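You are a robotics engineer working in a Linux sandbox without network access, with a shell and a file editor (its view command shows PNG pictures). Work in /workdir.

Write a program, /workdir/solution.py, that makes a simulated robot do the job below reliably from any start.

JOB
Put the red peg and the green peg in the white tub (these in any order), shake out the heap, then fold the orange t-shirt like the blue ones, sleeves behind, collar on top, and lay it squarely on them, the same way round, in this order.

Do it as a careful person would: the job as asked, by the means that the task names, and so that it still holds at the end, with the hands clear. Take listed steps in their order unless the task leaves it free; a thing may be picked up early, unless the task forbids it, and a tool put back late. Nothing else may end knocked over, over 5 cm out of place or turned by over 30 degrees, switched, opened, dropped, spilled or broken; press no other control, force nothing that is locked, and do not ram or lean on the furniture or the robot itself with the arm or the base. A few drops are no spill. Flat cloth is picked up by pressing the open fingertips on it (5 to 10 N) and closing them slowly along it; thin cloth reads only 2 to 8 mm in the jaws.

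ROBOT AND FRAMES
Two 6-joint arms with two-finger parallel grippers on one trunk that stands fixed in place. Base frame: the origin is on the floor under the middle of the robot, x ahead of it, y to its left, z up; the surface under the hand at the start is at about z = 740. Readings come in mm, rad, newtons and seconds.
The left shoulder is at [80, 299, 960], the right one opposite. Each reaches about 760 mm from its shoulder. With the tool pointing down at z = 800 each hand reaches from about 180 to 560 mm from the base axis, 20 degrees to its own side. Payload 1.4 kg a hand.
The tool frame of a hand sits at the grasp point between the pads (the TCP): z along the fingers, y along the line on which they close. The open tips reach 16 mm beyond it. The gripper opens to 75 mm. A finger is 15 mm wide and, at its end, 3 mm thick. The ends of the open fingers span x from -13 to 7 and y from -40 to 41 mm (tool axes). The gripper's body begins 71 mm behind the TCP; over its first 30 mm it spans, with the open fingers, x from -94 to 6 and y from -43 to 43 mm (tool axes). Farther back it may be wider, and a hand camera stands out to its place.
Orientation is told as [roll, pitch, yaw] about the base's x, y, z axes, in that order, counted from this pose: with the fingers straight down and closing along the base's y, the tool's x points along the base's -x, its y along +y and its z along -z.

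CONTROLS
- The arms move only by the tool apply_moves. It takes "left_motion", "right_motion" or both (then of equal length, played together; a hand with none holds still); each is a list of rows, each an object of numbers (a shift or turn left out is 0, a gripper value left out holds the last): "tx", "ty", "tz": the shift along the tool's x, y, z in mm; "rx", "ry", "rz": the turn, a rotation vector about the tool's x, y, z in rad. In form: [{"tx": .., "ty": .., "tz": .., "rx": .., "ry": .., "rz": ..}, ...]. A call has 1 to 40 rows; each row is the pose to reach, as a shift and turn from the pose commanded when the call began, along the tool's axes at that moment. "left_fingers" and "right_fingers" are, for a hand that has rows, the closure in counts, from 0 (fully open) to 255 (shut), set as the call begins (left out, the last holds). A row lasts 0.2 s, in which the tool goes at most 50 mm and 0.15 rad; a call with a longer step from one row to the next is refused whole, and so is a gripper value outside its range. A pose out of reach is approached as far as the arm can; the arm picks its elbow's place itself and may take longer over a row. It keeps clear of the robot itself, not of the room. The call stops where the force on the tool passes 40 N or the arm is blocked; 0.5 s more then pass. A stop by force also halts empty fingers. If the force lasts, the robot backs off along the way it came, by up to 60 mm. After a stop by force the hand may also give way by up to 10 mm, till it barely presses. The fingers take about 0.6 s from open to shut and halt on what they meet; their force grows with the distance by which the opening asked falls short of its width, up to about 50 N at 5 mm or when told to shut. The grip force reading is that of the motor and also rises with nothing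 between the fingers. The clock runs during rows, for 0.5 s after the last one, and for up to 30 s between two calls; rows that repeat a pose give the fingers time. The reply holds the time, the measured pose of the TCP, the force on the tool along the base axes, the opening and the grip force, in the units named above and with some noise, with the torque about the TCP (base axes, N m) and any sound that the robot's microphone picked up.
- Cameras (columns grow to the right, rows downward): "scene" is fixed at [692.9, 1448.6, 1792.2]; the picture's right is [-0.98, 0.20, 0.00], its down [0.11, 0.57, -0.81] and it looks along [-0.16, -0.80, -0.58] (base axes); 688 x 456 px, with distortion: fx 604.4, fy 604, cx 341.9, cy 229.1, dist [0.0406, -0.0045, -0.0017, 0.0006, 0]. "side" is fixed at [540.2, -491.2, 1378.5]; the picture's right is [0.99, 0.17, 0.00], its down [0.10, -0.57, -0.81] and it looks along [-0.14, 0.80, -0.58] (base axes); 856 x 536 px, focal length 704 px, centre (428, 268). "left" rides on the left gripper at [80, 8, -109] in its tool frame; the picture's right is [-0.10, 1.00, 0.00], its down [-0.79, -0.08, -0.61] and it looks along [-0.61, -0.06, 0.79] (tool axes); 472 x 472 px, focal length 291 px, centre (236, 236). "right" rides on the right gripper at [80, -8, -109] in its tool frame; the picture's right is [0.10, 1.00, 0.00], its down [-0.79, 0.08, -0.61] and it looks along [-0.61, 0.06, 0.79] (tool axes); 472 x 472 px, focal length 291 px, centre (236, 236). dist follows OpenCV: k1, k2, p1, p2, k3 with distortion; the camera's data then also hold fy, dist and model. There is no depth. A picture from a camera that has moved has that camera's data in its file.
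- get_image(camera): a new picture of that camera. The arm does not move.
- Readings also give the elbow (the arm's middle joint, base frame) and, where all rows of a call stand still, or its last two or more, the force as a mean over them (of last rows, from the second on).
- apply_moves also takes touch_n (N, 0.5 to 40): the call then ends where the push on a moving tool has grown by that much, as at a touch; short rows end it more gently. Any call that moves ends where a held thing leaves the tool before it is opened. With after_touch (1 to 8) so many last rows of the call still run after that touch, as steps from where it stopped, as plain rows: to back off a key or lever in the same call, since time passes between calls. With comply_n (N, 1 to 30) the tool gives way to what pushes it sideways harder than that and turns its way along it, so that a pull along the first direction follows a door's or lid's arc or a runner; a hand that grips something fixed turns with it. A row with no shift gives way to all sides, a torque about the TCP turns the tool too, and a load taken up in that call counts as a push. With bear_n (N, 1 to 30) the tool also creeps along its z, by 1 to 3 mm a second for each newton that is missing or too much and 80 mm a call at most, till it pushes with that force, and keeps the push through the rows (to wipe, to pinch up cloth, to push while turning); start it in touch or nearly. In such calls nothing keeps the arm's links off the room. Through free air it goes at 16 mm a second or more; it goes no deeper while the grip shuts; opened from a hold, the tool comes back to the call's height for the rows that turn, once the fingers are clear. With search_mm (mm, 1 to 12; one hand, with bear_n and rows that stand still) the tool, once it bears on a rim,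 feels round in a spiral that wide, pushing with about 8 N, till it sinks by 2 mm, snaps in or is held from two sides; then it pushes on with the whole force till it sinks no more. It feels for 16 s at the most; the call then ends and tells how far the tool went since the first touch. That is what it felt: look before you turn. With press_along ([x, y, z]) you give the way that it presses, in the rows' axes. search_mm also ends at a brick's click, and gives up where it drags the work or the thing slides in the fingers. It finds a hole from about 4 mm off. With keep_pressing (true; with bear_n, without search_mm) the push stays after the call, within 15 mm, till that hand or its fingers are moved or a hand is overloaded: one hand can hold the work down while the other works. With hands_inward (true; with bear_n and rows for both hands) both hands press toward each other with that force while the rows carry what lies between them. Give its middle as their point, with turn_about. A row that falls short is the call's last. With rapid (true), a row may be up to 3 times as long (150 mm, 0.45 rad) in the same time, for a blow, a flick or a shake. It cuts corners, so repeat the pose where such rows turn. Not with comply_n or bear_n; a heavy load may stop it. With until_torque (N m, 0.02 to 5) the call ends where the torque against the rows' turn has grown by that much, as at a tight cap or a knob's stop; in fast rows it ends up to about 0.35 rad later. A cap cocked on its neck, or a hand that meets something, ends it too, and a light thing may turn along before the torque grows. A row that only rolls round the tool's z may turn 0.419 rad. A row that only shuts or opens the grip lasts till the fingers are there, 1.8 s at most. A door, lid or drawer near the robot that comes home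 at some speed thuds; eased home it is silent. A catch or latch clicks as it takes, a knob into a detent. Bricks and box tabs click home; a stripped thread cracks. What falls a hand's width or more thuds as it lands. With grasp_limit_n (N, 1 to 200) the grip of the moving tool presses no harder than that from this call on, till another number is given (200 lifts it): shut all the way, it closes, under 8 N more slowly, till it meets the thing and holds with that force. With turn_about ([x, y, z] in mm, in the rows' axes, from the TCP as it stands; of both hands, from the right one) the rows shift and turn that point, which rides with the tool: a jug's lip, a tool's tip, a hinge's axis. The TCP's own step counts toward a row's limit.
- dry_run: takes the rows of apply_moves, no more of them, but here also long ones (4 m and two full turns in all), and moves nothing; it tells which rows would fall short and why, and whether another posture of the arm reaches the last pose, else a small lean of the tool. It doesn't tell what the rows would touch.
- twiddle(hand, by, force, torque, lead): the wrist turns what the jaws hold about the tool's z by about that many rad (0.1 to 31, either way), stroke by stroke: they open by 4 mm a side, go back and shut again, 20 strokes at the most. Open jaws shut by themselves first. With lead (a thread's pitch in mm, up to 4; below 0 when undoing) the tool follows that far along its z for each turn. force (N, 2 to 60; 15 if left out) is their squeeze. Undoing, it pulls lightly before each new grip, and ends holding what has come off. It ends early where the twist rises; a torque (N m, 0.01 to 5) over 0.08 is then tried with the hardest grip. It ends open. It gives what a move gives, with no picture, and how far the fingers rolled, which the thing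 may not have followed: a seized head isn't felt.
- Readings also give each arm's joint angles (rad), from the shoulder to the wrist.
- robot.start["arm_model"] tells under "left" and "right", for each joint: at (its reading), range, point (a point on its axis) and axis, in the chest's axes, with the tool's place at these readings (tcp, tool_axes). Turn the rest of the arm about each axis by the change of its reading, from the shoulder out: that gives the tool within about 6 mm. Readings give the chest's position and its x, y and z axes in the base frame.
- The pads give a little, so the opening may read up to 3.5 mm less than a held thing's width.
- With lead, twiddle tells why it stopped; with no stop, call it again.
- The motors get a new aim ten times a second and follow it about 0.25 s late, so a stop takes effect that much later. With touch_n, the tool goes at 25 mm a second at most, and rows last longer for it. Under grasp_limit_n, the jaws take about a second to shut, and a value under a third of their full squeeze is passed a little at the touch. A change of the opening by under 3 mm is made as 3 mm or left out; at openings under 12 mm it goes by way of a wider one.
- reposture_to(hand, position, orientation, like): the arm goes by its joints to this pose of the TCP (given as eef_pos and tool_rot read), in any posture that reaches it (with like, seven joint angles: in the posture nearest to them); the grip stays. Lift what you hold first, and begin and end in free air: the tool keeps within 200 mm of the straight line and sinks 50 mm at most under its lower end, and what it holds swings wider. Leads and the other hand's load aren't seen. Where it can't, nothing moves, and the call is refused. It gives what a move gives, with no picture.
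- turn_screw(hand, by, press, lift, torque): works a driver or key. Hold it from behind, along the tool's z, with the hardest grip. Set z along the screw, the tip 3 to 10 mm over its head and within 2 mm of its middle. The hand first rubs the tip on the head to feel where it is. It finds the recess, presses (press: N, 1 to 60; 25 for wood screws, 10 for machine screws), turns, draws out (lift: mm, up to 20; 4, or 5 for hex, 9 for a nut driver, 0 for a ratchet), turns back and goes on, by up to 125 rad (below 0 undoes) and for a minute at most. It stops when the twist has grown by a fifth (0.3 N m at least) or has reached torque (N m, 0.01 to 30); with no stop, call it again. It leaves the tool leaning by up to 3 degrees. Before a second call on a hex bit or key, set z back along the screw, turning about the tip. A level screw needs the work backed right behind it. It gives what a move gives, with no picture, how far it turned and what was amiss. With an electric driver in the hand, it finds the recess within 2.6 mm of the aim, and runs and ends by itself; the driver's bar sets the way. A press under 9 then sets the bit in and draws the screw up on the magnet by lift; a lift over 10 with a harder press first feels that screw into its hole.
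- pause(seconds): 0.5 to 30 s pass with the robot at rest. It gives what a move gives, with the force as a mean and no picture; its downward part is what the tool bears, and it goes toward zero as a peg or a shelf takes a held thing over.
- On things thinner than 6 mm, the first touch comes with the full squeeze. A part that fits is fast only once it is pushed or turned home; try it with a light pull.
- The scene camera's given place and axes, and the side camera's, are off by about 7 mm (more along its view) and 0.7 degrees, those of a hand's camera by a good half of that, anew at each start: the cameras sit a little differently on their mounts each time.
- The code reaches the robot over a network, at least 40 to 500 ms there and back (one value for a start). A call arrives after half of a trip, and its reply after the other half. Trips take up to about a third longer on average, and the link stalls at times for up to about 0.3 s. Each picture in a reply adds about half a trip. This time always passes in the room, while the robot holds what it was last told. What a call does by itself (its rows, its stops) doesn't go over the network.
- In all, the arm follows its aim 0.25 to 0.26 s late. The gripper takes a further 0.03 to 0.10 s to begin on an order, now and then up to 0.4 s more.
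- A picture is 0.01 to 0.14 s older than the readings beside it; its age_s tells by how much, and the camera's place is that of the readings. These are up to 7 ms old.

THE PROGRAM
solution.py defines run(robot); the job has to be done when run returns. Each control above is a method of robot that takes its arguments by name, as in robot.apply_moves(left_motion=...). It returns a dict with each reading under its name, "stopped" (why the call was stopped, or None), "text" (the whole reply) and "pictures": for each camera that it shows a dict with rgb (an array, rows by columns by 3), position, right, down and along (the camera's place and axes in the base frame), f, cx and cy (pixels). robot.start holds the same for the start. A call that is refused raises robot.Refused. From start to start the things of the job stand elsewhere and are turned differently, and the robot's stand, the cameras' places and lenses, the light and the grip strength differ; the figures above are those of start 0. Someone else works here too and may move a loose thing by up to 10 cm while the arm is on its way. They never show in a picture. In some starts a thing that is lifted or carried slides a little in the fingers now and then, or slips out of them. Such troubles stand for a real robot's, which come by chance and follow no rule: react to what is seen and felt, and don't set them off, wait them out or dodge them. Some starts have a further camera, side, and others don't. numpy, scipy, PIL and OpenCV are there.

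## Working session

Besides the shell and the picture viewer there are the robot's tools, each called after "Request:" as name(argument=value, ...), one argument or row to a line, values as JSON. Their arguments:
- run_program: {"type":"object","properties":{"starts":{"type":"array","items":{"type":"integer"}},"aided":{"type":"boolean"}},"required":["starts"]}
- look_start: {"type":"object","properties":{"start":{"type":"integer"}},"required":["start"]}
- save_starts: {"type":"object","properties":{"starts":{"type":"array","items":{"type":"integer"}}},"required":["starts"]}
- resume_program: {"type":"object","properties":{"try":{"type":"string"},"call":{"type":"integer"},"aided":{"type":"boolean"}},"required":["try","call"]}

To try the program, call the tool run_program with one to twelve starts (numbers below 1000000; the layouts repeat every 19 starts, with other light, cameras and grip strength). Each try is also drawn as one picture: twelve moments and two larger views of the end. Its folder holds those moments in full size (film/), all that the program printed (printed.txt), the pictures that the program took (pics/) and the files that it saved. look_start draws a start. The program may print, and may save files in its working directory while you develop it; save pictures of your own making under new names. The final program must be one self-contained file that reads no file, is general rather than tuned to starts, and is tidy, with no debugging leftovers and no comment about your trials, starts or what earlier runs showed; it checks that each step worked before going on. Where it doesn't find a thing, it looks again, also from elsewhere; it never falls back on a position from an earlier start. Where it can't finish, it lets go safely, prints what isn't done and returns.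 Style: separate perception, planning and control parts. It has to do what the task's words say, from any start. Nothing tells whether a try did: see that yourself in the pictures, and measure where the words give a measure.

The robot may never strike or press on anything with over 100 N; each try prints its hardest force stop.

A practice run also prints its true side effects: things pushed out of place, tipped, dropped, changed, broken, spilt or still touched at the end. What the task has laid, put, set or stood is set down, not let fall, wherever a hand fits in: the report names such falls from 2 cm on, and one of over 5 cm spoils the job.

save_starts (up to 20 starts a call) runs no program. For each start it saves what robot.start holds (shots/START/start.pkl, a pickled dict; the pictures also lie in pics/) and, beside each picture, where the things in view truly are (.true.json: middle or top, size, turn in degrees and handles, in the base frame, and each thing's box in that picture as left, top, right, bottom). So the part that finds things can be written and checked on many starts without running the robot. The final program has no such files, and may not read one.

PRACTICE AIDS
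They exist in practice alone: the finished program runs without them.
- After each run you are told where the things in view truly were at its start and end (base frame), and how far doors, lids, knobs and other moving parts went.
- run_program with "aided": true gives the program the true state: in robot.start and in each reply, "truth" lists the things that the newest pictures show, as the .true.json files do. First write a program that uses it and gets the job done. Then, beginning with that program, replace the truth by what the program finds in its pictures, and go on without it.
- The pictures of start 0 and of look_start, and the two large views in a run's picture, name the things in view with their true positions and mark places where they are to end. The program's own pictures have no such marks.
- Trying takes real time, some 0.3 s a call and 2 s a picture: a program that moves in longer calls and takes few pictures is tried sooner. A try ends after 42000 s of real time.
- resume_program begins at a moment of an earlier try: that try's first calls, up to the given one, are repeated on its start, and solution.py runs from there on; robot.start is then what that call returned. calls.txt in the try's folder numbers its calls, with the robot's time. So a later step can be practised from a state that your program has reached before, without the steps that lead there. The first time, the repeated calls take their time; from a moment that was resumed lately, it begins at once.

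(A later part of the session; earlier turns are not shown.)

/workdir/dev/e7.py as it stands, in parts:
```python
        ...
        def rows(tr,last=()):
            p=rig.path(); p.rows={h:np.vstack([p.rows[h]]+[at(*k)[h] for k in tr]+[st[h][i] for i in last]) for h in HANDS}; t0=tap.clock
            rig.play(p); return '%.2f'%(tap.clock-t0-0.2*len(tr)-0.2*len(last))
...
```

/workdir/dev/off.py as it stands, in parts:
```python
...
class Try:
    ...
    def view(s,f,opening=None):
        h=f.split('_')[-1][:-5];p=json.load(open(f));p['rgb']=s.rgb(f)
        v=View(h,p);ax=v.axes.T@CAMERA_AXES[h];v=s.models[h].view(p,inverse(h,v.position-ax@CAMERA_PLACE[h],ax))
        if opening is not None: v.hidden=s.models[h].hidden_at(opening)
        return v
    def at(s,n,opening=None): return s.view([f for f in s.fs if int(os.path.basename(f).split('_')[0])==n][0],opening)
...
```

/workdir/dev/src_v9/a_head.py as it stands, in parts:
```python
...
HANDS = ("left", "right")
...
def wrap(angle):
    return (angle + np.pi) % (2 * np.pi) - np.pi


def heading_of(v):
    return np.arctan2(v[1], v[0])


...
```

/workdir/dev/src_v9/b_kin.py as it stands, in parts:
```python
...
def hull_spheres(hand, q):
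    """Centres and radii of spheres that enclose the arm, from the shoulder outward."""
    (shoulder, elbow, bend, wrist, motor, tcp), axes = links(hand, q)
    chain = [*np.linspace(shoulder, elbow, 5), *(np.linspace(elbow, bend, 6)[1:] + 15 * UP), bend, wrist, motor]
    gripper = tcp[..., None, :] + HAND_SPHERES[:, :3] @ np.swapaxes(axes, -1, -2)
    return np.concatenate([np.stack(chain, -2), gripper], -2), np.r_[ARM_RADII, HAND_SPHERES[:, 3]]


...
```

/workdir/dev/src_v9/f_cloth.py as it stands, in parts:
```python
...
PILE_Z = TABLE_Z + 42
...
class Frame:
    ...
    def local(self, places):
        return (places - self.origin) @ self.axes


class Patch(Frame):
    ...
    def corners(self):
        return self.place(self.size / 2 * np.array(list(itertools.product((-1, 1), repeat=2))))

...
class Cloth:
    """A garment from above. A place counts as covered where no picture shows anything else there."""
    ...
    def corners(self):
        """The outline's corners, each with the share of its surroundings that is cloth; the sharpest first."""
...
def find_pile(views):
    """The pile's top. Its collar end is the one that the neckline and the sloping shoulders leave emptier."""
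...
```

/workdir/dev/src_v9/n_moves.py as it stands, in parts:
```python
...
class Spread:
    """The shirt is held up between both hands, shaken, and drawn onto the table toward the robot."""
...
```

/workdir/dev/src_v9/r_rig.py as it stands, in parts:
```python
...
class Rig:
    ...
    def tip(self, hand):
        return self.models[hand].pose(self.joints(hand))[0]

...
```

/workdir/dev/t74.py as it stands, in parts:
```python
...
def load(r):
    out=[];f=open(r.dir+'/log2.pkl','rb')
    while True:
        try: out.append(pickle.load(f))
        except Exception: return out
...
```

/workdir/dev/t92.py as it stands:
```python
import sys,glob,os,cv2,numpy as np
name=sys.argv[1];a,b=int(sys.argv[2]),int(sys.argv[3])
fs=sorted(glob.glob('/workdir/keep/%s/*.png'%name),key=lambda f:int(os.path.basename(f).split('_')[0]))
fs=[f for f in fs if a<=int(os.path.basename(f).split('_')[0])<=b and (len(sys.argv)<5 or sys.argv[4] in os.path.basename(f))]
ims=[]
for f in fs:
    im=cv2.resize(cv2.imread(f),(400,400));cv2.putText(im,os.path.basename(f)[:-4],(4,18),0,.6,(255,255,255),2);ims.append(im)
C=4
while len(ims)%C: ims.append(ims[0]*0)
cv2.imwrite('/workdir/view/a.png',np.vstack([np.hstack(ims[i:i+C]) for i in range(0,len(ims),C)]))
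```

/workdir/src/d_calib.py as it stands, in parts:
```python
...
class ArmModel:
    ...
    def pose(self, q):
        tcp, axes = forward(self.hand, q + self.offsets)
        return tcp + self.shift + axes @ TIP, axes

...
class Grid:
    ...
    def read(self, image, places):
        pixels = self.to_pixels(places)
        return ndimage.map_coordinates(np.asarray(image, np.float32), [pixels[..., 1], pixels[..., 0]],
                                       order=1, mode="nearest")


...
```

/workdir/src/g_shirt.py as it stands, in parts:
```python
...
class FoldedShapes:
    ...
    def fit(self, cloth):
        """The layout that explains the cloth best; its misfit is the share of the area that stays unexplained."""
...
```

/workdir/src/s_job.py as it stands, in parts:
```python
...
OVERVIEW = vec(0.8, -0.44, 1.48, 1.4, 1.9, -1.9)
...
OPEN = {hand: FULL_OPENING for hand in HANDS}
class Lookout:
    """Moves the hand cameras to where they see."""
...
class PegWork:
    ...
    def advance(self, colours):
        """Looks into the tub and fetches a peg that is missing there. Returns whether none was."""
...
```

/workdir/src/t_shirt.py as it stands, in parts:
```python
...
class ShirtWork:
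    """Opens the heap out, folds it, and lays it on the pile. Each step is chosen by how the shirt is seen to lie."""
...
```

```bash
cd /workdir && cat dev/fake.py dev/tap.py; grep -l -i blue shots/1061/pics/*.true.json; python3 - <<'E'
import json,glob
for f in glob.glob('/workdir/shots/1061/pics/*.true.json'):
    for t in json.load(open(f))['things']:
        if 'peg' not in t['name'] and 'orange' not in t['name'] and 'tub' not in t['name']: print(f[-25:],t)
E
```

```text
# kinematic fake robot with a crude shirt: flat pattern that is folded by reflection / re-laid
import sys,os,pickle,time
os.makedirs('/tmp/f_start%s'%sys.argv[1],exist_ok=True);os.chdir('/tmp/f_start%s'%sys.argv[1])
exec(open('/workdir/dev/c1.py').read())
ref=Run('005_start0');N=int(sys.argv[1]);rng=np.random.default_rng(N)
exec(compile(open('/workdir/solution.py').read(),'/workdir/solution.py','exec'))
class Fake:
    class Refused(Exception): pass
    def __init__(s):
        s.start=pickle.load(open(f'/workdir/shots/0/start.pkl','rb')); s.r=dict(s.start); s.q={h:np.delete(s.r[h+'_joint angles'],2) for h in HANDS}; s.t=0
        s.g=Grid((100,920),(-700,520),2,745); s.uv=PATTERN_GRID.to_table(pixels_of(PATTERN_MASK)); s.P=(s.uv-PATTERN_MIDDLE)*0.4@flat_turn(rng.uniform(0,6.3)).T+(580,rng.uniform(-50,50)); s.sun=False; s.lays=0
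        s.pile=Frame(vec(rng.uniform(455,505),rng.uniform(-430,-330)),np.radians(rng.uniform(-25,30)+90)); s.truth=None; s.held={}; s.top=0; s.gap=99
    def tip(s,h): return ArmModel(h).pose(s.q[h])[0]
    def let_go(s):
        now={h:s.tip(h)[:2] for h in s.held}
        if len(now)==2 and s.top>400:
            s.lays+=1; y=np.mean([p[1] for p in now.values()])
            if s.lays==1:
                s.P=Frame(vec(200,y),-np.pi/2).place(s.uv); s.P[:,0]=295+np.abs(s.P[:,0]-295); s.sun=N%2==0
            else:
                left=now['left'][0]<now['right'][0]; a=np.radians(175 if left else 5)+rng.normal()*0.04; s.sun=s.lays>2 or N%3==0
                s.P=(s.uv-PATTERN_MIDDLE)@flat_turn(a).T+(445+rng.normal()*6,y+(60 if left else -60))
        elif len(now)==2 and np.linalg.norm(now['left']-now['right'])>250:
            m=np.mean(list(now.values()),0); left=s.P[s.uv[:,1]<50,1].mean()>s.P[:,1].mean(); s.P=(np.clip(s.uv-(0,222),(-85,-999),(85,999))*(-1 if left else 1)+(65,0))@flat_turn(heading_of(now['left']-now['right'])-np.pi/2).T+m
        elif now: s.P=s.pile.place(np.mgrid[-90:90:2,-110:110:2].reshape(2,-1).T)
        s.held={}; s.top=0
    def apply_moves(s,**kw):
        if any(kw.get(h+'_fingers',255)<255 for h in s.held): s.let_go()
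        QQ={h:s.q[h][None] for h in HANDS}
        for h in HANDS:
            if h+'_motion' not in kw: continue
            if kw.get(h+'_fingers')==255: s.held[h]=s.tip(h)[:2]
            p,R=forward(h,s.q[h]); n=len(kw[h+'_motion']); Q=[s.q[h]]
            for row in kw[h+'_motion']:
                v=list(row.values()); q=inverse(h,p+R@v[:3],R@turn(v[3:])); assert joint_room(q)>-1e-6,q; Q.append(q)
            assert row_load(h,np.array(Q))<=(3.05 if kw.get('rapid') else 1.02),row_load(h,np.array(Q))
            if room_gap(h,np.array(Q)).min()<0: print('ROOM',round(s.t),room_gap(h,np.array(Q)).min())
            s.q[h]=q; s.r[h+'_joint angles']=np.insert(q,2,0); QQ[h]=np.array(Q)
            if h in s.held: s.top=max(s.top,s.tip(h)[2]-740)
            if h+'_fingers' in kw: s.r[h+'_width']=max(4,75-75*kw[h+'_fingers']/255)
        if arm_gap(QQ['left'],QQ['right']).min()<0: print('ARMS',round(s.t),arm_gap(QQ['left'],QQ['right']).min())
        s.t+=n*.2+.8; s.r['clock']=s.t
        if len(sys.argv)>2: print('move',n,[k for k in kw if 'motion' not in k],[s.tip(h).round().astype(int).tolist() for h in HANDS])
        s.r['stopped']=None; return dict(s.r,pictures={})
    def reposture_to(s,**kw): return dict(s.r,pictures={})
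    def get_image(s,camera):
        s.t+=.4;p=dict(s.start['pictures'][camera])
        if camera in HANDS:
            pos,ax=ArmModel(camera).camera_pose(s.q[camera]); p.update(position=pos,right=ax[0],down=ax[1],along=ax[2])
        v=View(camera,p);H,W=v.rgb.shape[:2];px=np.dstack(np.meshgrid(np.arange(W),np.arange(H)));im=np.zeros((H,W,3),np.uint8)+np.uint8((160,135,108))
        def paint(m,z,c):
            uv=s.g.to_pixels(v.on_level(px,z)).astype(np.float32); im[cv2.remap(m.astype(np.uint8),uv[...,0],uv[...,1],cv2.INTER_NEAREST)>0]=c
        def dots(P):
            m=np.zeros(s.g.shape,bool);k=s.g.to_pixels(P).round().astype(int);m[k[:,1],k[:,0]]=1;return shrink(grow(m,2),2)
        paint(s.g.fill(s.pile.place([(-88,106),(88,106),(88,-92),(54,-106),(0,-94),(-54,-106),(-88,-92)])),776,(70,120,190))
        on=s.P[:,1].mean()<-280
        paint(dots(s.P),792 if on else 745,(200,100,62))
        if s.sun and not on: paint(dots(s.P[np.linalg.norm(s.uv-PRINT_PLACE,axis=1)<25]),745,(230,210,70))
        if on: paint(dots(s.P[np.linalg.norm(s.P-s.pile.place((0,65)),axis=1)<25]),792,(230,210,70))
        p['rgb']=im; return dict(stopped=None,text='',pictures={camera:p},truth=s.truth)
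def cal(self):
    for h in HANDS: self.rig.models[h].hidden=ref.models[h].hidden
    self.first_views+=self.overview()
def stow(s,c): s.tub=vec(520,400); return True
find_collar=lambda c,b:(0.0,0.8)
Lookout.calibrate=cal; PegWork.stow=stow
t=time.time();run(Fake());print(open('notes.txt').read()[-int(os.environ.get('L',2500)):],round(time.time()-t))


import pickle, time as _time, traceback, os
class Tap:
    """dev only: logs every call"""
    def __init__(s, robot):
        s._r=robot; s.start=robot.start; s.Refused=robot.Refused; s.f=open('log2.pkl','wb'); s.t=open('notes.txt','w'); s.n=0; s.clock=robot.start['clock']; s.t0=_time.time(); s.truth=robot.start.get('truth')
        s.put('start',{},robot.start)
    def put(s,name,kw,r):
        r=dict(r); r['pictures']={c:{k:v for k,v in p.items() if k!='rgb'} for c,p in (r.get('pictures') or {}).items()}
        pickle.dump((name,kw,r,_time.time()-s.t0,_time.process_time()),s.f); s.f.flush()
    def note(s,*a):
        with np.printoptions(precision=2,suppress=True,linewidth=200):
            print('[%d %.0fs %.0fm]'%(s.n,s.clock,(_time.time()-s.t0)/60),*a,file=s.t,flush=True)
    def keep(s,tag,obj):
        pickle.dump(('keep',{'tag':tag},{'obj':obj},_time.time()-s.t0,_time.process_time()),s.f); s.f.flush()
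    def __getattr__(s,name):
        fn=getattr(s._r,name)
        def call(**kw):
            s.n+=1
            try: r=fn(**kw)
            except s.Refused as e:
                s.put(name,kw,{'refused':str(e)}); s.note('REFUSED',name,str(e)[:200]); raise
            s.clock=r.get('clock',s.clock); s.truth=r.get('truth') or s.truth
            if r.get('stopped'): s.note('STOP',r['stopped'])
            for line in r['text'].split('\n'):
                if 'short by' in line and name!='dry_run': s.note(line[:250])
            s.put(name,kw,r); return r
        return call
def keep_models(tap,rig): tap.keep('models',{h:dict(m.__dict__) for h,m in rig.models.items()})
def start_no(): return int(os.getcwd().split('start')[-1].split('_')[0])
```

```bash
cd /workdir && cat > dev/replay.py <<'E'
# offline: replans one step of a try from its pictures, with a robot that follows exactly; records all paths
exec(open('/workdir/dev/off.py').read())
class Dummy:
    class Refused(Exception): pass
    start=pickle.load(open('/workdir/shots/0/start.pkl','rb'))
class Stop(Exception): pass
class DryRig(Rig):
    def __init__(s,models):
        super().__init__(Dummy); s.models=models; s.aim={h:OVERVIEW.copy() for h in HANDS}; s.log=[]; s.w=dict(OPEN)
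    def joints(s,h): return s.aim[h] if h in s.aim else OVERVIEW
    def width(s,h): return s.w[h]
    def settle(s,hands=HANDS): pass
    def play(s,path,openings=None,**o):
        s.log.append((path,dict(openings or {})))
        for h,w in (openings or {}).items(): s.w[h]=max(w,4)
        s.aim={h:path.rows[h][-1] for h in HANDS}
    def look(s,c): raise Stop()
def work(t,pile):
    rig=DryRig(t.models);w=ShirtWork(rig,Lookout(rig));w.pile=pile;rig.things['pile']=(pile.middle,155)
    w.lane=np.clip(pile.corners()[:,1].max()+255,-40,50);w.lays_left=5;w.guesses_left=2
    return rig,w
def pile_gaps(model,q,pile):
    c,r=hull_spheres(model.hand,q+model.offsets);c=c+model.shift
    out=np.maximum(np.abs(pile.local(c[...,:2]))-pile.size/2,0)
    d=np.sqrt((out**2).sum(-1)+np.maximum(c[...,2]-PILE_Z,0)**2)-r
    return d
E
cat > dev/t93.py <<'E'
exec(open('/workdir/dev/replay.py').read())
t=Try('053_start1061');pile=find_pile([t.at(61)]);print(pile.corners().round())
rig,w=work(t,pile)
V=[t.at(n) for n in (110,111,114,116,118,120)]
c=Cloth(V);print(c.outline_seen)
w.advance(c)
for path,o in rig.log:
    print('--',o)
    for i in range(len(path.rows['right'])):
        q=path.rows['right'][i];tip,ax=t.models['right'].pose(q);d=pile_gaps(t.models['right'],q,pile)
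        print(i,t.models['left'].pose(path.rows['left'][i])[0].round(),tip.round(),'fing',ax[:,2].round(2),'jaw',round(np.degrees(heading_of(ax[:,1]))),'gap %.0f s%d'%(d.min(),d.argmin()-13))
E
python3 dev/t93.py
```

```text
[[ 568. -477.]
 [ 340. -451.]
 [ 589. -290.]
 [ 361. -264.]]
0.870192289352417
-- {'left': 44.0, 'right': 44.0}
0 [ 306.  185. 1203.] [ 307. -192. 1201.] fing [ 0.64  0.2  -0.74] jaw -113 gap 284 s-13
1 [ 312.  181. 1199.] [ 312. -191. 1194.] fing [ 0.63  0.19 -0.75] jaw -117 gap 284 s-13
2 [ 318.  177. 1193.] [ 318. -190. 1185.] fing [ 0.62  0.18 -0.77] jaw -121 gap 284 s-13
3 [ 326.  171. 1185.] [ 325. -190. 1173.] fing [ 0.6   0.16 -0.78] jaw -126 gap 283 s-13
4 [ 337.  163. 1173.] [ 333. -190. 1156.] fing [ 0.57  0.14 -0.81] jaw -134 gap 283 s-13
5 [ 349.  153. 1156.] [ 343. -190. 1135.] fing [ 0.54  0.11 -0.83] jaw -143 gap 283 s-13
6 [ 363.  139. 1133.] [ 353. -193. 1108.] fing [ 0.5   0.08 -0.86] jaw -154 gap 282 s-13
7 [ 377.  121. 1105.] [ 362. -197. 1076.] fing [ 0.44  0.05 -0.9 ] jaw -167 gap 282 s-13
8 [ 394.  101. 1073.] [ 369. -204. 1041.] fing [ 0.38  0.01 -0.93] jaw -180 gap 258 s1
9 [ 412.   78. 1039.] [ 372. -211. 1004.] fing [ 0.31 -0.01 -0.95] jaw 167 gap 222 s1
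10 [ 432.   57. 1003.] [ 371. -219.  967.] fing [ 0.23 -0.03 -0.97] jaw 153 gap 188 s1
11 [454.  39. 969.] [ 368. -226.  933.] fing [ 0.15 -0.04 -0.99] jaw 141 gap 155 s0
12 [477.  26. 936.] [ 363. -233.  903.] fing [ 0.09 -0.04 -1.  ] jaw 129 gap 123 s0
13 [498.  19. 906.] [ 356. -238.  878.] fing [ 0.03 -0.04 -1.  ] jaw 119 gap 96 s0
14 [516.  16. 880.] [ 350. -241.  858.] fing [-0.02 -0.03 -1.  ] jaw 111 gap 75 s0
15 [530.  16. 859.] [ 345. -244.  843.] fing [-0.06 -0.02 -1.  ] jaw 104 gap 59 s0
16 [540.  18. 841.] [ 341. -246.  831.] fing [-0.09 -0.02 -1.  ] jaw 99 gap 49 s0
17 [547.  20. 828.] [ 337. -247.  823.] fing [-0.11 -0.01 -0.99] jaw 95 gap 41 s0
18 [553.  22. 816.] [ 335. -248.  816.] fing [-0.13 -0.   -0.99] jaw 92 gap 36 s0
19 [553.  16. 789.] [ 333. -248.  788.] fing [-0.13 -0.   -0.99] jaw 92 gap 14 s0
20 [552.  11. 761.] [ 331. -248.  761.] fing [-0.13 -0.   -0.99] jaw 92 gap 8 s0
21 [551.   9. 751.] [ 330. -248.  751.] fing [-0.13 -0.   -0.99] jaw 92 gap 1 s2
22 [551.   7. 741.] [ 330. -248.  741.] fing [-0.13 -0.   -0.99] jaw 92 gap -8 s2
23 [551.   7. 741.] [ 330. -248.  741.] fing [-0.13 -0.   -0.99] jaw 92 gap -8 s2
24 [551.   7. 741.] [ 330. -248.  741.] fing [-0.13 -0.   -0.99] jaw 92 gap -8 s2
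-- {'left': 0, 'right': 0}
0 [551.   7. 741.] [ 330. -248.  741.] fing [-0.13 -0.   -0.99] jaw 92 gap -8 s2
1 [551.   7. 741.] [ 330. -248.  741.] fing [-0.13 -0.   -0.99] jaw 92 gap -8 s2
2 [551.   7. 741.] [ 330. -248.  741.] fing [-0.13 -0.   -0.99] jaw 92 gap -8 s2
3 [551.   7. 741.] [ 330. -248.  741.] fing [-0.13 -0.   -0.99] jaw 92 gap -8 s2
4 [551.   7. 741.] [ 330. -248.  741.] fing [-0.13 -0.   -0.99] jaw 92 gap -8 s2
5 [552.  10. 756.] [ 331. -248.  756.] fing [-0.13 -0.   -0.99] jaw 92 gap 6 s2
-- {}
0 [552.  10. 756.] [ 331. -248.  756.] fing [-0.13 -0.   -0.99] jaw 92 gap 6 s2
1 [548.  16. 786.] [ 339. -247.  786.] fing [-0.1   0.01 -0.99] jaw 97 gap 7 s0
2 [541.  26. 838.] [ 353. -246.  838.] fing [-0.05  0.02 -1.  ] jaw 106 gap 54 s0
3 [530.  42. 922.] [ 376. -243.  922.] fing [ 0.05  0.06 -1.  ] jaw 121 gap 139 s0
4 [ 514.   61. 1030.] [ 403. -236. 1019.] fing [ 0.25  0.18 -0.95] jaw 137 gap 238 s0
5 [ 497.   79. 1138.] [ 429. -228. 1109.] fing [ 0.44  0.32 -0.84] jaw 150 gap 278 s-13
6 [ 483.   93. 1223.] [ 450. -221. 1181.] fing [ 0.56  0.41 -0.72] jaw 160 gap 278 s-13
7 [ 475.  101. 1276.] [ 463. -217. 1225.] fing [ 0.62  0.46 -0.63] jaw 165 gap 278 s-13
8 [ 470.  106. 1306.] [ 470. -215. 1250.] fing [ 0.65  0.49 -0.58] jaw 169 gap 278 s-13
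9 [ 470.  106. 1211.] [ 470. -215. 1155.] fing [ 0.51  0.29 -0.81] jaw 169 gap 279 s-13
10 [ 470.  106. 1306.] [ 470. -215. 1250.] fing [ 0.65  0.49 -0.58] jaw 169 gap 278 s-13
11 [ 470.  106. 1211.] [ 470. -215. 1155.] fing [ 0.51  0.29 -0.81] jaw 169 gap 279 s-13
12 [ 470.  106. 1306.] [ 470. -215. 1250.] fing [ 0.65  0.49 -0.58] jaw 169 gap 278 s-13
-- {}
0 [ 470.  106. 1306.] [ 470. -215. 1250.] fing [ 0.65  0.49 -0.58] jaw 169 gap 278 s-13
1 [ 508.  106. 1291.] [ 508. -215. 1235.] fing [ 0.66  0.49 -0.56] jaw 167 gap 278 s-13
2 [ 597.  106. 1256.] [ 597. -215. 1200.] fing [ 0.7   0.51 -0.5 ] jaw 164 gap 278 s-13
3 [ 687.  106. 1221.] [ 687. -215. 1165.] fing [ 0.76  0.52 -0.39] jaw 160 gap 278 s-13
4 [ 725.  106. 1206.] [ 725. -215. 1150.] fing [ 0.78  0.53 -0.33] jaw 157 gap 271 s-12
5 [ 706.  106. 1187.] [ 706. -215. 1131.] fing [ 0.75  0.51 -0.41] jaw 161 gap 275 s-12
6 [ 677.  106. 1157.] [ 677. -215. 1101.] fing [ 0.7   0.48 -0.53] jaw 166 gap 278 s-13
7 [ 631.  106. 1109.] [ 631. -215. 1053.] fing [ 0.58  0.42 -0.7 ] jaw 171 gap 267 s1
8 [ 568.  106. 1045.] [ 568. -215.  989.] fing [ 0.36  0.32 -0.88] jaw 177 gap 209 s1
9 [493. 106. 972.] [ 499. -215.  921.] fing [ 0.16  0.19 -0.97] jaw 179 gap 147 s1
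10 [417. 106. 901.] [ 433. -215.  857.] fing [ 0.05  0.08 -1.  ] jaw 179 gap 90 s1
11 [349. 106. 842.] [ 378. -215.  809.] fing [-0. -0. -1.] jaw 180 gap 52 s1
12 [297. 106. 802.] [ 339. -215.  785.] fing [ 0. -0. -1.] jaw 179 gap 40 s0
13 [264. 106. 776.] [ 314. -215.  770.] fing [ 0. -0. -1.] jaw 180 gap 44 s0
14 [242. 106. 760.] [ 298. -215.  760.] fing [-0. -0. -1.] jaw 180 gap 54 s0
15 [242. 106. 760.] [ 298. -215.  760.] fing [-0. -0. -1.] jaw 180 gap 54 s0
-- {'left': 44.0, 'right': 44.0}
0 [242. 106. 760.] [ 298. -215.  760.] fing [-0. -0. -1.] jaw 180 gap 54 s0
1 [242. 106. 760.] [ 298. -215.  760.] fing [-0. -0. -1.] jaw 180 gap 54 s0
2 [242. 106. 760.] [ 298. -215.  760.] fing [-0. -0. -1.] jaw 180 gap 54 s0
3 [234. 106. 772.] [ 286. -215.  772.] fing [-0. -0. -1.] jaw 180 gap 62 s0
4 [243. 104. 802.] [ 286. -215.  802.] fing [-0. -0. -1.] jaw -180 gap 69 s0
5 [251. 102. 832.] [ 286. -215.  832.] fing [ 0.  0. -1.] jaw 180 gap 85 s0
6 [252. 102. 841.] [ 292. -212.  840.] fing [ 0.02  0.   -1.  ] jaw -178 gap 90 s0
7 [254. 104. 852.] [ 299. -208.  850.] fing [ 0.04  0.   -1.  ] jaw -176 gap 97 s0
8 [256. 107. 867.] [ 308. -203.  865.] fing [ 0.08  0.01 -1.  ] jaw -173 gap 109 s0
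9 [260. 112. 887.] [ 319. -196.  886.] fing [ 0.12  0.02 -0.99] jaw -169 gap 128 s0
10 [266. 120. 912.] [ 330. -188.  914.] fing [ 0.18  0.03 -0.98] jaw -164 gap 153 s1
11 [276. 132. 942.] [ 340. -180.  949.] fing [ 0.25  0.04 -0.97] jaw -158 gap 182 s1
12 [289. 144. 976.] [ 347. -174.  990.] fing [ 0.32  0.06 -0.95] jaw -151 gap 218 s1
13 [ 302.  154. 1015.] [ 348. -170. 1033.] fing [ 0.39  0.09 -0.92] jaw -144 gap 257 s1
14 [ 314.  162. 1056.] [ 345. -169. 1074.] fing [ 0.46  0.11 -0.88] jaw -137 gap 283 s-13
15 [ 320.  168. 1096.] [ 339. -171. 1111.] fing [ 0.51  0.14 -0.85] jaw -131 gap 283 s-13
16 [ 320.  173. 1130.] [ 331. -175. 1142.] fing [ 0.55  0.16 -0.82] jaw -125 gap 284 s-13
17 [ 317.  177. 1158.] [ 323. -180. 1165.] fing [ 0.59  0.18 -0.79] jaw -121 gap 284 s-13
18 [ 314.  180. 1178.] [ 316. -185. 1181.] fing [ 0.61  0.19 -0.77] jaw -117 gap 284 s-13
19 [ 310.  183. 1192.] [ 311. -189. 1192.] fing [ 0.63  0.2  -0.75] jaw -115 gap 284 s-13
20 [ 306.  185. 1203.] [ 307. -192. 1201.] fing [ 0.64  0.2  -0.74] jaw -113 gap 284 s-13
```

```bash
cd /workdir && ls keep | tr '\n' ' '; cat > dev/t94.py <<'E'
exec(open('/workdir/dev/off.py').read())
def one(name):
    try:
        t=Try(name);out=[];last=None
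        for f in t.fs[16:]:
            if 'right' in os.path.basename(f):
                j=json.load(open(f))
                if j['position'][2]<1140 or j['position'][2]>1200 or j['position'][1]>-270 or j['position'][0]>300: continue
                p=find_pile([t.view(f)])
                if p:
                    cur=np.r_[p.middle,np.degrees(wrap(p.collar_heading))*2,p.size]
                    if last is None or np.abs(cur-last).max()>5: out.append('%s:%s %d %s'%(os.path.basename(f)[:-11],p.middle.round(),np.degrees(wrap(p.collar_heading)),p.size.round()));last=cur
        return name+' '+' -> '.join(out)+' (last pic %s)'%os.path.basename(t.fs[-1])[:4]
    except Exception as e: return name+' ERR '+str(e)[:50]
if __name__=='__main__':
    names=[os.path.basename(d) for a in sys.argv[1:] for d in sorted(glob.glob('/workdir/keep/%s_start*'%a))]
    for r in Pool(2).imap(one,names): print(r,flush=True)
E
time python3 dev/t94.py 041 042 043 044 053
```

```text
036_start106 036_start76 036_start78 036_start79 036_start80 036_start83 036_start86 036_start87 036_start88 036_start89 036_start94 036_start96 037_start76 038_start76 039_start76 040_start102 040_start107 040_start115 040_start125 040_start81 040_start82 040_start84 040_start85 040_start90 040_start91 040_start92 040_start93 041_start133 041_start134 041_start135 041_start136 041_start137 041_start138 041_start140 041_start143 041_start144 041_start145 041_start148 041_start151 042_start139 042_start141 042_start142 042_start146 042_start147 042_start149 042_start150 042_start153 042_start154 042_start159 042_start163 042_start164 043_start165 043_start166 043_start167 043_start168 043_start169 043_start170 043_start171 043_start172 043_start173 043_start174 043_start175 043_start176 044_start177 044_start178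 044_start179 044_start180 044_start181 044_start182 044_start183 044_start184 044_start185 044_start186 044_start187 044_start188 053_start1001 053_start1020 053_start1031 053_start1050 053_start1055 053_start1061 053_start1072 053_start1082 053_start1102 053_start1141 053_start1159 053_start187 041_start133 065:[ 511. -383.] 27 [188. 230.] (last pic 211_)
041_start134 062:[ 497. -395.] -23 [192. 230.] (last pic 582_)
041_start135 067:[ 463. -396.] 30 [187. 228.] (last pic 439_)
041_start136 063:[ 488. -408.] 17 [186. 229.] (last pic 252_)
041_start137 062:[ 466. -378.] -14 [191. 232.] (last pic 138_)
041_start138 062:[ 487. -384.] 30 [187. 229.] (last pic 417_)
041_start140  (last pic 184_)
041_start143 065:[ 471. -378.] -4 [189. 231.] (last pic 251_)
041_start144 061:[ 492. -431.] 16 [187. 229.] (last pic 163_)
041_start145 064:[ 482. -400.] -7 [188. 231.] (last pic 428_)
041_start148 061:[ 458. -326.] -16 [192. 230.] (last pic 299_)
041_start151 062:[ 459. -357.] -21 [192. 230.] (last pic 404_)
042_start139  (last pic 433_)
042_start141 065:[ 484. -371.] 10 [187. 230.] (last pic 133_)
042_start142 064:[ 478. -356.] 6 [188. 231.] (last pic 292_)
042_start146 063:[ 482. -404.] 18 [187. 229.] (last pic 239_)
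042_start147 063:[ 476. -343.] 0 [188. 232.] (last pic 250_)
042_start149 061:[ 465. -371.] -6 [188. 231.] (last pic 154_)
042_start150 062:[ 459. -374.] 0 [186. 230.] -> 124:[ 458. -372.] -3 [188. 228.] (last pic 241_)
042_start153 063:[ 498. -395.] -24 [191. 230.] (last pic 140_)
042_start154 060:[ 463. -397.] 30 [186. 228.] (last pic 494_)
042_start159  (last pic 161_)
042_start163 063:[ 494. -431.] 17 [187. 230.] (last pic 564_)
042_start164 068:[ 483. -401.] -7 [189. 231.] (last pic 385_)
043_start165 067:[ 485. -402.] 18 [187. 230.] (last pic 384_)
043_start166 061:[ 476. -343.] -1 [189. 231.] (last pic 127_)
043_start167 063:[ 459. -325.] -17 [192. 229.] (last pic 193_)
043_start168 062:[ 465. -370.] -6 [188. 230.] (last pic 138_)
043_start169 061:[ 457. -376.] 0 [187. 231.] (last pic 213_)
043_start170 062:[ 460. -357.] -21 [192. 230.] (last pic 203_)
043_start171 063:[ 509. -383.] 27 [187. 229.] (last pic 129_)
043_start172 060:[ 498. -395.] -23 [191. 230.] (last pic 451_)
043_start173 063:[ 461. -398.] 30 [187. 228.] (last pic 425_)
043_start174 063:[ 487. -409.] 17 [187. 229.] (last pic 415_)
043_start175 061:[ 465. -377.] -13 [190. 231.] (last pic 178_)
043_start176 062:[ 487. -382.] 30 [187. 228.] (last pic 635_)
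044_start177  (last pic 573_)
044_start178  (last pic 204_)
044_start179 061:[ 482. -373.] 10 [187. 231.] (last pic 129_)
044_start180 066:[ 477. -354.] 6 [187. 230.] (last pic 369_)
044_start181 062:[ 470. -377.] -4 [188. 229.] (last pic 247_)
044_start182 060:[ 492. -431.] 16 [187. 229.] (last pic 252_)
044_start183 065:[ 482. -398.] -7 [188. 229.] (last pic 165_)
044_start184 063:[ 481. -402.] 18 [186. 229.] (last pic 129_)
044_start185 068:[ 476. -343.] -1 [189. 230.] (last pic 134_)
044_start186 063:[ 460. -326.] -16 [192. 229.] (last pic 194_)
044_start187  (last pic 395_)
044_start188 063:[ 459. -375.] 0 [188. 230.] (last pic 140_)
053_start1001 062:[ 483. -401.] 18 [187. 228.] (last pic 949_)
053_start1020 064:[ 483. -402.] 18 [186. 229.] -> 245:[ 466. -399.] 14 [189. 235.] -> 330:[ 466. -406.] 4 [190. 247.] -> 537:[ 464. -409.] 7 [188. 249.] (last pic 850_)
053_start1031 062:[ 488. -384.] 30 [187. 229.] (last pic 325_)
053_start1050 068:[ 487. -385.] 30 [187. 229.] (last pic 290_)
053_start1055 066:[ 470. -378.] -5 [188. 231.] (last pic 142_)
053_start1061 061:[ 465. -370.] -6 [188. 229.] -> 148:[ 442. -380.] -11 [198. 251.] -> 248:[ 437. -381.] -13 [196. 244.] -> 250:[ 443. -378.] -11 [198. 252.] (last pic 802_)
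053_start1072 062:[ 481. -373.] 9 [187. 229.] (last pic 450_)
053_start1082 062:[ 461. -355.] -22 [193. 230.] (last pic 388_)
053_start1102 061:[ 511. -384.] 27 [188. 229.] (last pic 134_)
053_start1141 061:[ 497. -395.] -23 [191. 230.] (last pic 164_)
053_start1159 062:[ 511. -384.] 27 [188. 230.] (last pic 133_)
053_start187 060:[ 465. -370.] -7 [188. 230.] (last pic 208_)
real	1m38.320s
user	2m57.305s
sys	0m5.186s
```

```bash
cd /workdir && python3 dev/t92.py 053_start1020 140 335 right
```

```text
(no output)
```

View /workdir/view/a.png

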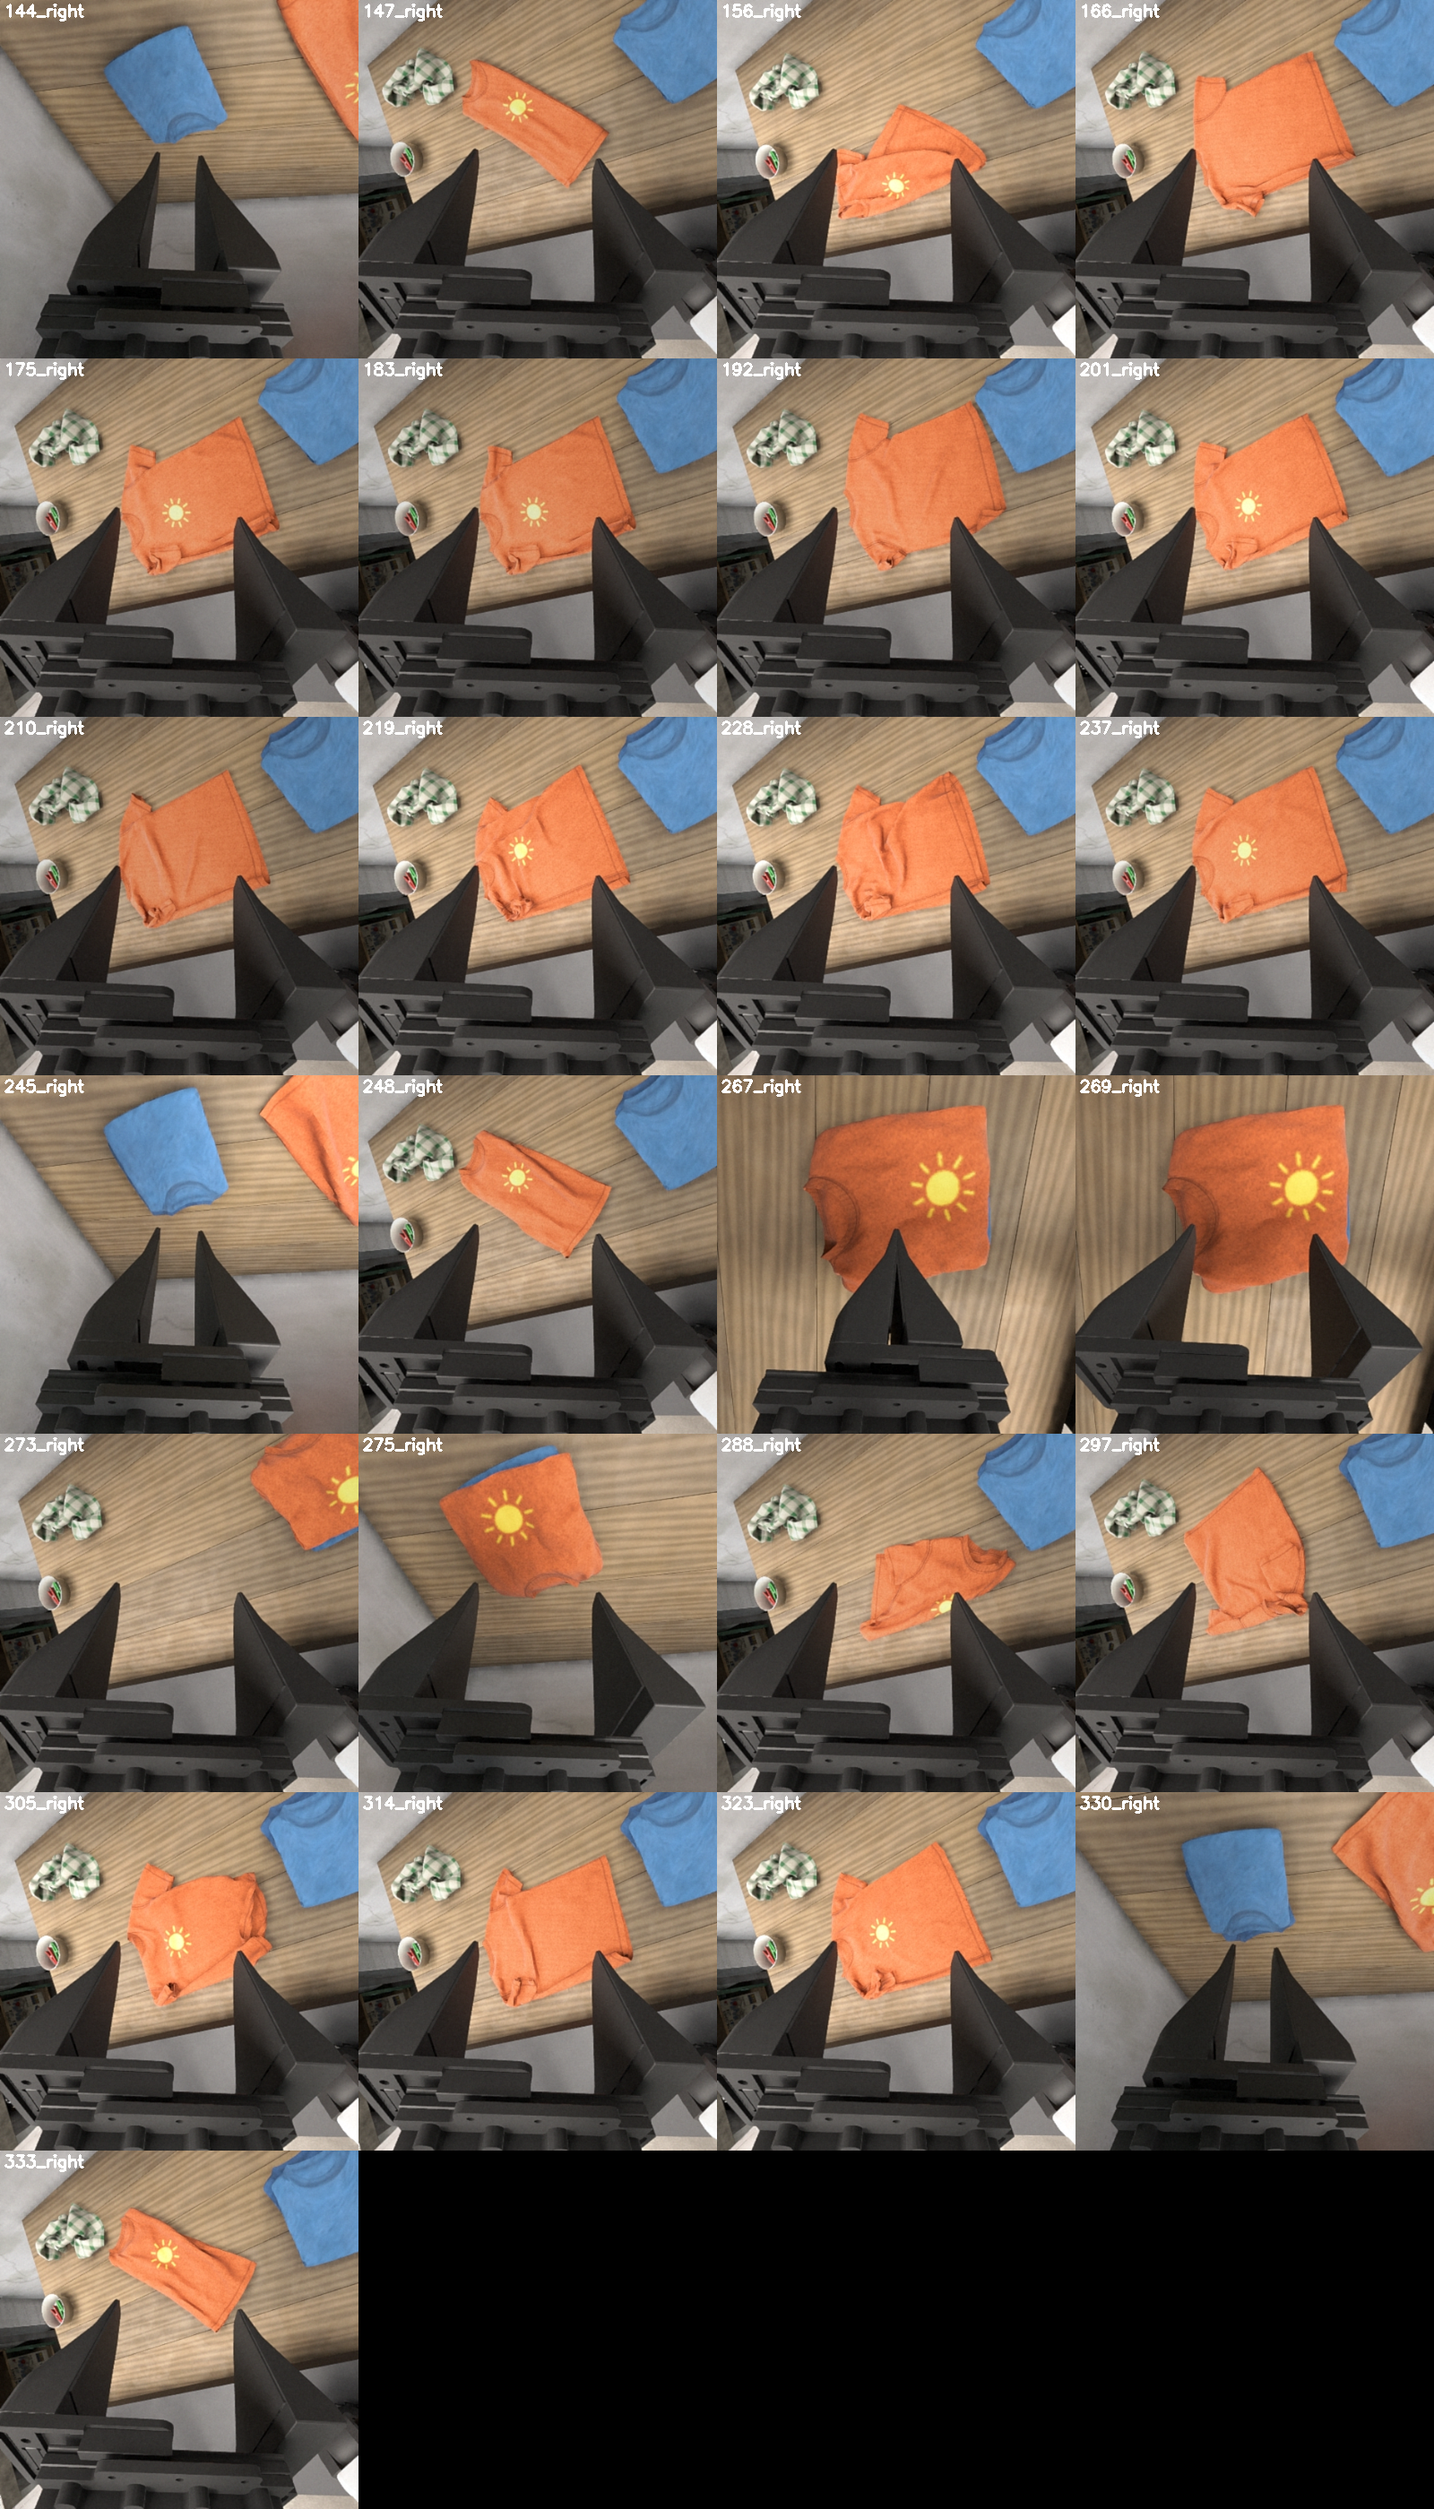

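```bash
cd /workdir && cat > dev/t93.py <<'E'
exec(open('/workdir/dev/replay.py').read())
t=Try(sys.argv[1]);pile=find_pile([t.at(int(sys.argv[2]))]);print(pile.corners().round().tolist())
rig,w=work(t,pile);w.misses=int(sys.argv[3])
V=[t.at(int(n)) for n in sys.argv[4:]]
c=Cloth(V);L=w.shapes.fit(c);print(c.outline_seen,'misfit',L.misfit,'lane',w.lane)
_S=Spread.__init__
def init(s,g,l): _S(s,g,l); print('spread',{h:(x.tip.middle.round(),x.part) for h,x in g.items()},s.span,s.centre)
Spread.__init__=init
try: w.advance(c)
except Stop: pass
for path,o in rig.log[:4]:
    print('--',o)
    for i in range(len(path.rows['right'])):
        q=path.rows['right'][i];tip,ax=t.models['right'].pose(q);d=pile_gaps(t.models['right'],q,pile)
        if d.min()<70 or i%4==0: print(i,t.models['left'].pose(path.rows['left'][i])[0].round(),tip.round(),'fing',ax[:,2].round(2),'jaw',round(np.degrees(heading_of(ax[:,1]))),'gap %.0f s%d'%(d.min(),d.argmin()-13))
E
python3 dev/t93.py 053_start1020 144 2 182 183;python3 dev/t93.py 053_start1020 245 0 287 288
```

```text
[[620.0, -454.0], [404.0, -527.0], [561.0, -278.0], [345.0, -350.0]]
1.0 misfit 0.07692348203967647 lane -22.532442980985763
spread {'left': (array([ 262., -246.]), array([130., 424.])), 'right': (array([ 530., -248.]), array([-136.,  424.]))} 226.0 -25.532442980985753
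-- {'left': 44.0, 'right': 44.0}
0 [ 305.  188. 1210.] [ 315. -202. 1183.] fing [ 0.59  0.16 -0.79] jaw -115 gap 262 s-13
4 [ 308.   40. 1088.] [ 453. -267. 1152.] fing [ 0.62 -0.28 -0.73] jaw -157 gap 258 s-13
8 [ 300. -194.  856.] [ 516. -238.  885.] fing [ 0.21 -0.02 -0.98] jaw 144 gap 112 s0
10 [ 297. -227.  816.] [ 510. -232.  816.] fing [ 0.1   0.08 -0.99] jaw 130 gap 49 s0
11 [ 287. -225.  789.] [ 512. -231.  788.] fing [ 0.1   0.08 -0.99] jaw 130 gap 33 s0
12 [ 277. -223.  761.] [ 513. -230.  761.] fing [ 0.1   0.08 -0.99] jaw 130 gap 29 s0
13 [ 278. -225.  751.] [ 514. -229.  751.] fing [ 0.1   0.08 -0.99] jaw 130 gap 23 s2
14 [ 278. -227.  741.] [ 514. -229.  741.] fing [ 0.1   0.08 -0.99] jaw 130 gap 18 s2
15 [ 278. -227.  741.] [ 514. -229.  741.] fing [ 0.1   0.08 -0.99] jaw 130 gap 18 s2
16 [ 278. -227.  741.] [ 514. -229.  741.] fing [ 0.1   0.08 -0.99] jaw 130 gap 18 s2
-- {'left': 0, 'right': 0}
0 [ 278. -227.  741.] [ 514. -229.  741.] fing [ 0.1   0.08 -0.99] jaw 130 gap 18 s2
1 [ 278. -227.  741.] [ 514. -229.  741.] fing [ 0.1   0.08 -0.99] jaw 130 gap 18 s2
2 [ 278. -227.  741.] [ 514. -229.  741.] fing [ 0.1   0.08 -0.99] jaw 130 gap 18 s2
3 [ 278. -227.  741.] [ 514. -229.  741.] fing [ 0.1   0.08 -0.99] jaw 130 gap 18 s2
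4 [ 278. -227.  741.] [ 514. -229.  741.] fing [ 0.1   0.08 -0.99] jaw 130 gap 18 s2
5 [ 278. -224.  756.] [ 513. -229.  756.] fing [ 0.1   0.08 -0.99] jaw 130 gap 26 s2
-- {}
0 [ 278. -224.  756.] [ 513. -229.  756.] fing [ 0.1   0.08 -0.99] jaw 130 gap 26 s2
1 [ 286. -211.  780.] [ 512. -226.  780.] fing [ 0.12  0.1  -0.99] jaw 123 gap 32 s0
2 [ 299. -189.  820.] [ 511. -221.  820.] fing [ 0.15  0.11 -0.98] jaw 113 gap 57 s0
4 [ 349. -107.  968.] [ 505. -202.  968.] fing [ 0.31  0.18 -0.93] jaw 76 gap 192 s0
8 [ 460.   72. 1228.] [ 473. -144. 1228.] fing [ 0.6   0.36 -0.71] jaw 7 gap 255 s-13
12 [ 470.   87. 1203.] [ 470. -139. 1203.] fing [ 0.48  0.41 -0.78] jaw -6 gap 255 s-13
16 [ 470.   87. 1203.] [ 470. -139. 1203.] fing [ 0.48  0.41 -0.78] jaw -6 gap 255 s-13
-- {}
0 [ 470.   87. 1250.] [ 470. -139. 1250.] fing [ 0.63  0.38 -0.68] jaw 0 gap 255 s-13
4 [ 725.   87. 1150.] [ 725. -139. 1150.] fing [ 0.87  0.18 -0.47] jaw -23 gap 255 s-13
8 [559.  87. 979.] [ 559. -139.  979.] fing [ 0.32  0.14 -0.94] jaw -1 gap 229 s0
12 [321.  87. 774.] [ 321. -139.  774.] fing [-0.18  0.1  -0.98] jaw 0 gap 114 s7
[[603.0, -462.0], [375.0, -519.0], [557.0, -279.0], [329.0, -336.0]]
1.0 misfit 0.12989424222014712 lane -23.720641709197253
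spread {'left': (array([484., -64.]), array([152., 372.])), 'right': (array([ 326., -310.]), array([166.,  66.]))} 331.0 16.779358290802747
-- {'left': 44.0, 'right': 44.0}
0 [ 305.  188. 1210.] [ 315. -202. 1183.] fing [ 0.59  0.16 -0.79] jaw -115 gap 247 s-13
4 [ 331.  162. 1177.] [ 343. -210. 1134.] fing [ 0.52  0.08 -0.85] jaw -141 gap 245 s-13
8 [ 371.   73. 1066.] [ 371. -249. 1009.] fing [ 0.3  -0.04 -0.95] jaw 158 gap 236 s1
12 [429. -33. 920.] [ 354. -288.  878.] fing [ 0.02 -0.02 -1.  ] jaw 94 gap 98 s0
14 [454. -51. 864.] [ 343. -296.  842.] fing [-0.06  0.03 -1.  ] jaw 74 gap 60 s0
15 [463. -55. 844.] [ 340. -299.  831.] fing [-0.08  0.04 -1.  ] jaw 67 gap 49 s0
16 [468. -56. 829.] [ 337. -300.  823.] fing [-0.1   0.06 -0.99] jaw 62 gap 41 s0
17 [473. -57. 816.] [ 335. -301.  816.] fing [-0.11  0.07 -0.99] jaw 57 gap 34 s0
18 [473. -59. 788.] [ 333. -301.  788.] fing [-0.11  0.07 -0.99] jaw 57 gap 10 s0
19 [472. -60. 761.] [ 331. -300.  761.] fing [-0.11  0.07 -0.99] jaw 57 gap 2 s0
20 [472. -61. 751.] [ 331. -299.  751.] fing [-0.11  0.07 -0.99] jaw 57 gap -1 s2
21 [472. -62. 741.] [ 330. -299.  741.] fing [-0.11  0.07 -0.99] jaw 57 gap -10 s2
22 [472. -62. 741.] [ 330. -299.  741.] fing [-0.11  0.07 -0.99] jaw 57 gap -10 s2
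23 [472. -62. 741.] [ 330. -299.  741.] fing [-0.11  0.07 -0.99] jaw 57 gap -10 s2
-- {'left': 0, 'right': 0}
0 [472. -62. 741.] [ 330. -299.  741.] fing [-0.11  0.07 -0.99] jaw 57 gap -10 s2
1 [472. -62. 741.] [ 330. -299.  741.] fing [-0.11  0.07 -0.99] jaw 57 gap -10 s2
2 [472. -62. 741.] [ 330. -299.  741.] fing [-0.11  0.07 -0.99] jaw 57 gap -10 s2
3 [472. -62. 741.] [ 330. -299.  741.] fing [-0.11  0.07 -0.99] jaw 57 gap -10 s2
4 [472. -62. 741.] [ 330. -299.  741.] fing [-0.11  0.07 -0.99] jaw 57 gap -10 s2
5 [472. -61. 756.] [ 331. -299.  756.] fing [-0.11  0.07 -0.99] jaw 57 gap 2 s0
-- {}
0 [472. -61. 756.] [ 331. -299.  756.] fing [-0.11  0.07 -0.99] jaw 57 gap 2 s0
1 [473. -50. 780.] [ 337. -293.  780.] fing [-0.07  0.06 -1.  ] jaw 64 gap 9 s0
2 [474. -32. 818.] [ 347. -283.  818.] fing [-0.01  0.06 -1.  ] jaw 75 gap 41 s0
4 [478.  36. 962.] [ 384. -245.  963.] fing [ 0.24  0.11 -0.96] jaw 114 gap 188 s0
8 [ 471.  171. 1227.] [ 463. -156. 1240.] fing [ 0.56  0.67 -0.5 ] jaw 155 gap 241 s-13
12 [ 470.  182. 1203.] [ 470. -149. 1217.] fing [ 0.5   0.62 -0.6 ] jaw 167 gap 241 s-13
16 [ 470.  182. 1203.] [ 470. -149. 1217.] fing [ 0.5   0.62 -0.6 ] jaw 167 gap 241 s-13
-- {}
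0 [ 470.  182. 1250.] [ 470. -149. 1264.] fing [ 0.56  0.7  -0.44] jaw 157 gap 241 s-13
4 [ 725.  182. 1150.] [ 725. -149. 1164.] fing [ 0.78  0.53 -0.33] jaw 157 gap 241 s-13
8 [ 582.  182. 1003.] [ 582. -149. 1017.] fing [ 0.41  0.35 -0.84] jaw 176 gap 241 s-13
12 [346. 182. 790.] [ 336. -149.  795.] fing [-0.12  0.01 -0.99] jaw 180 gap 147 s11
```

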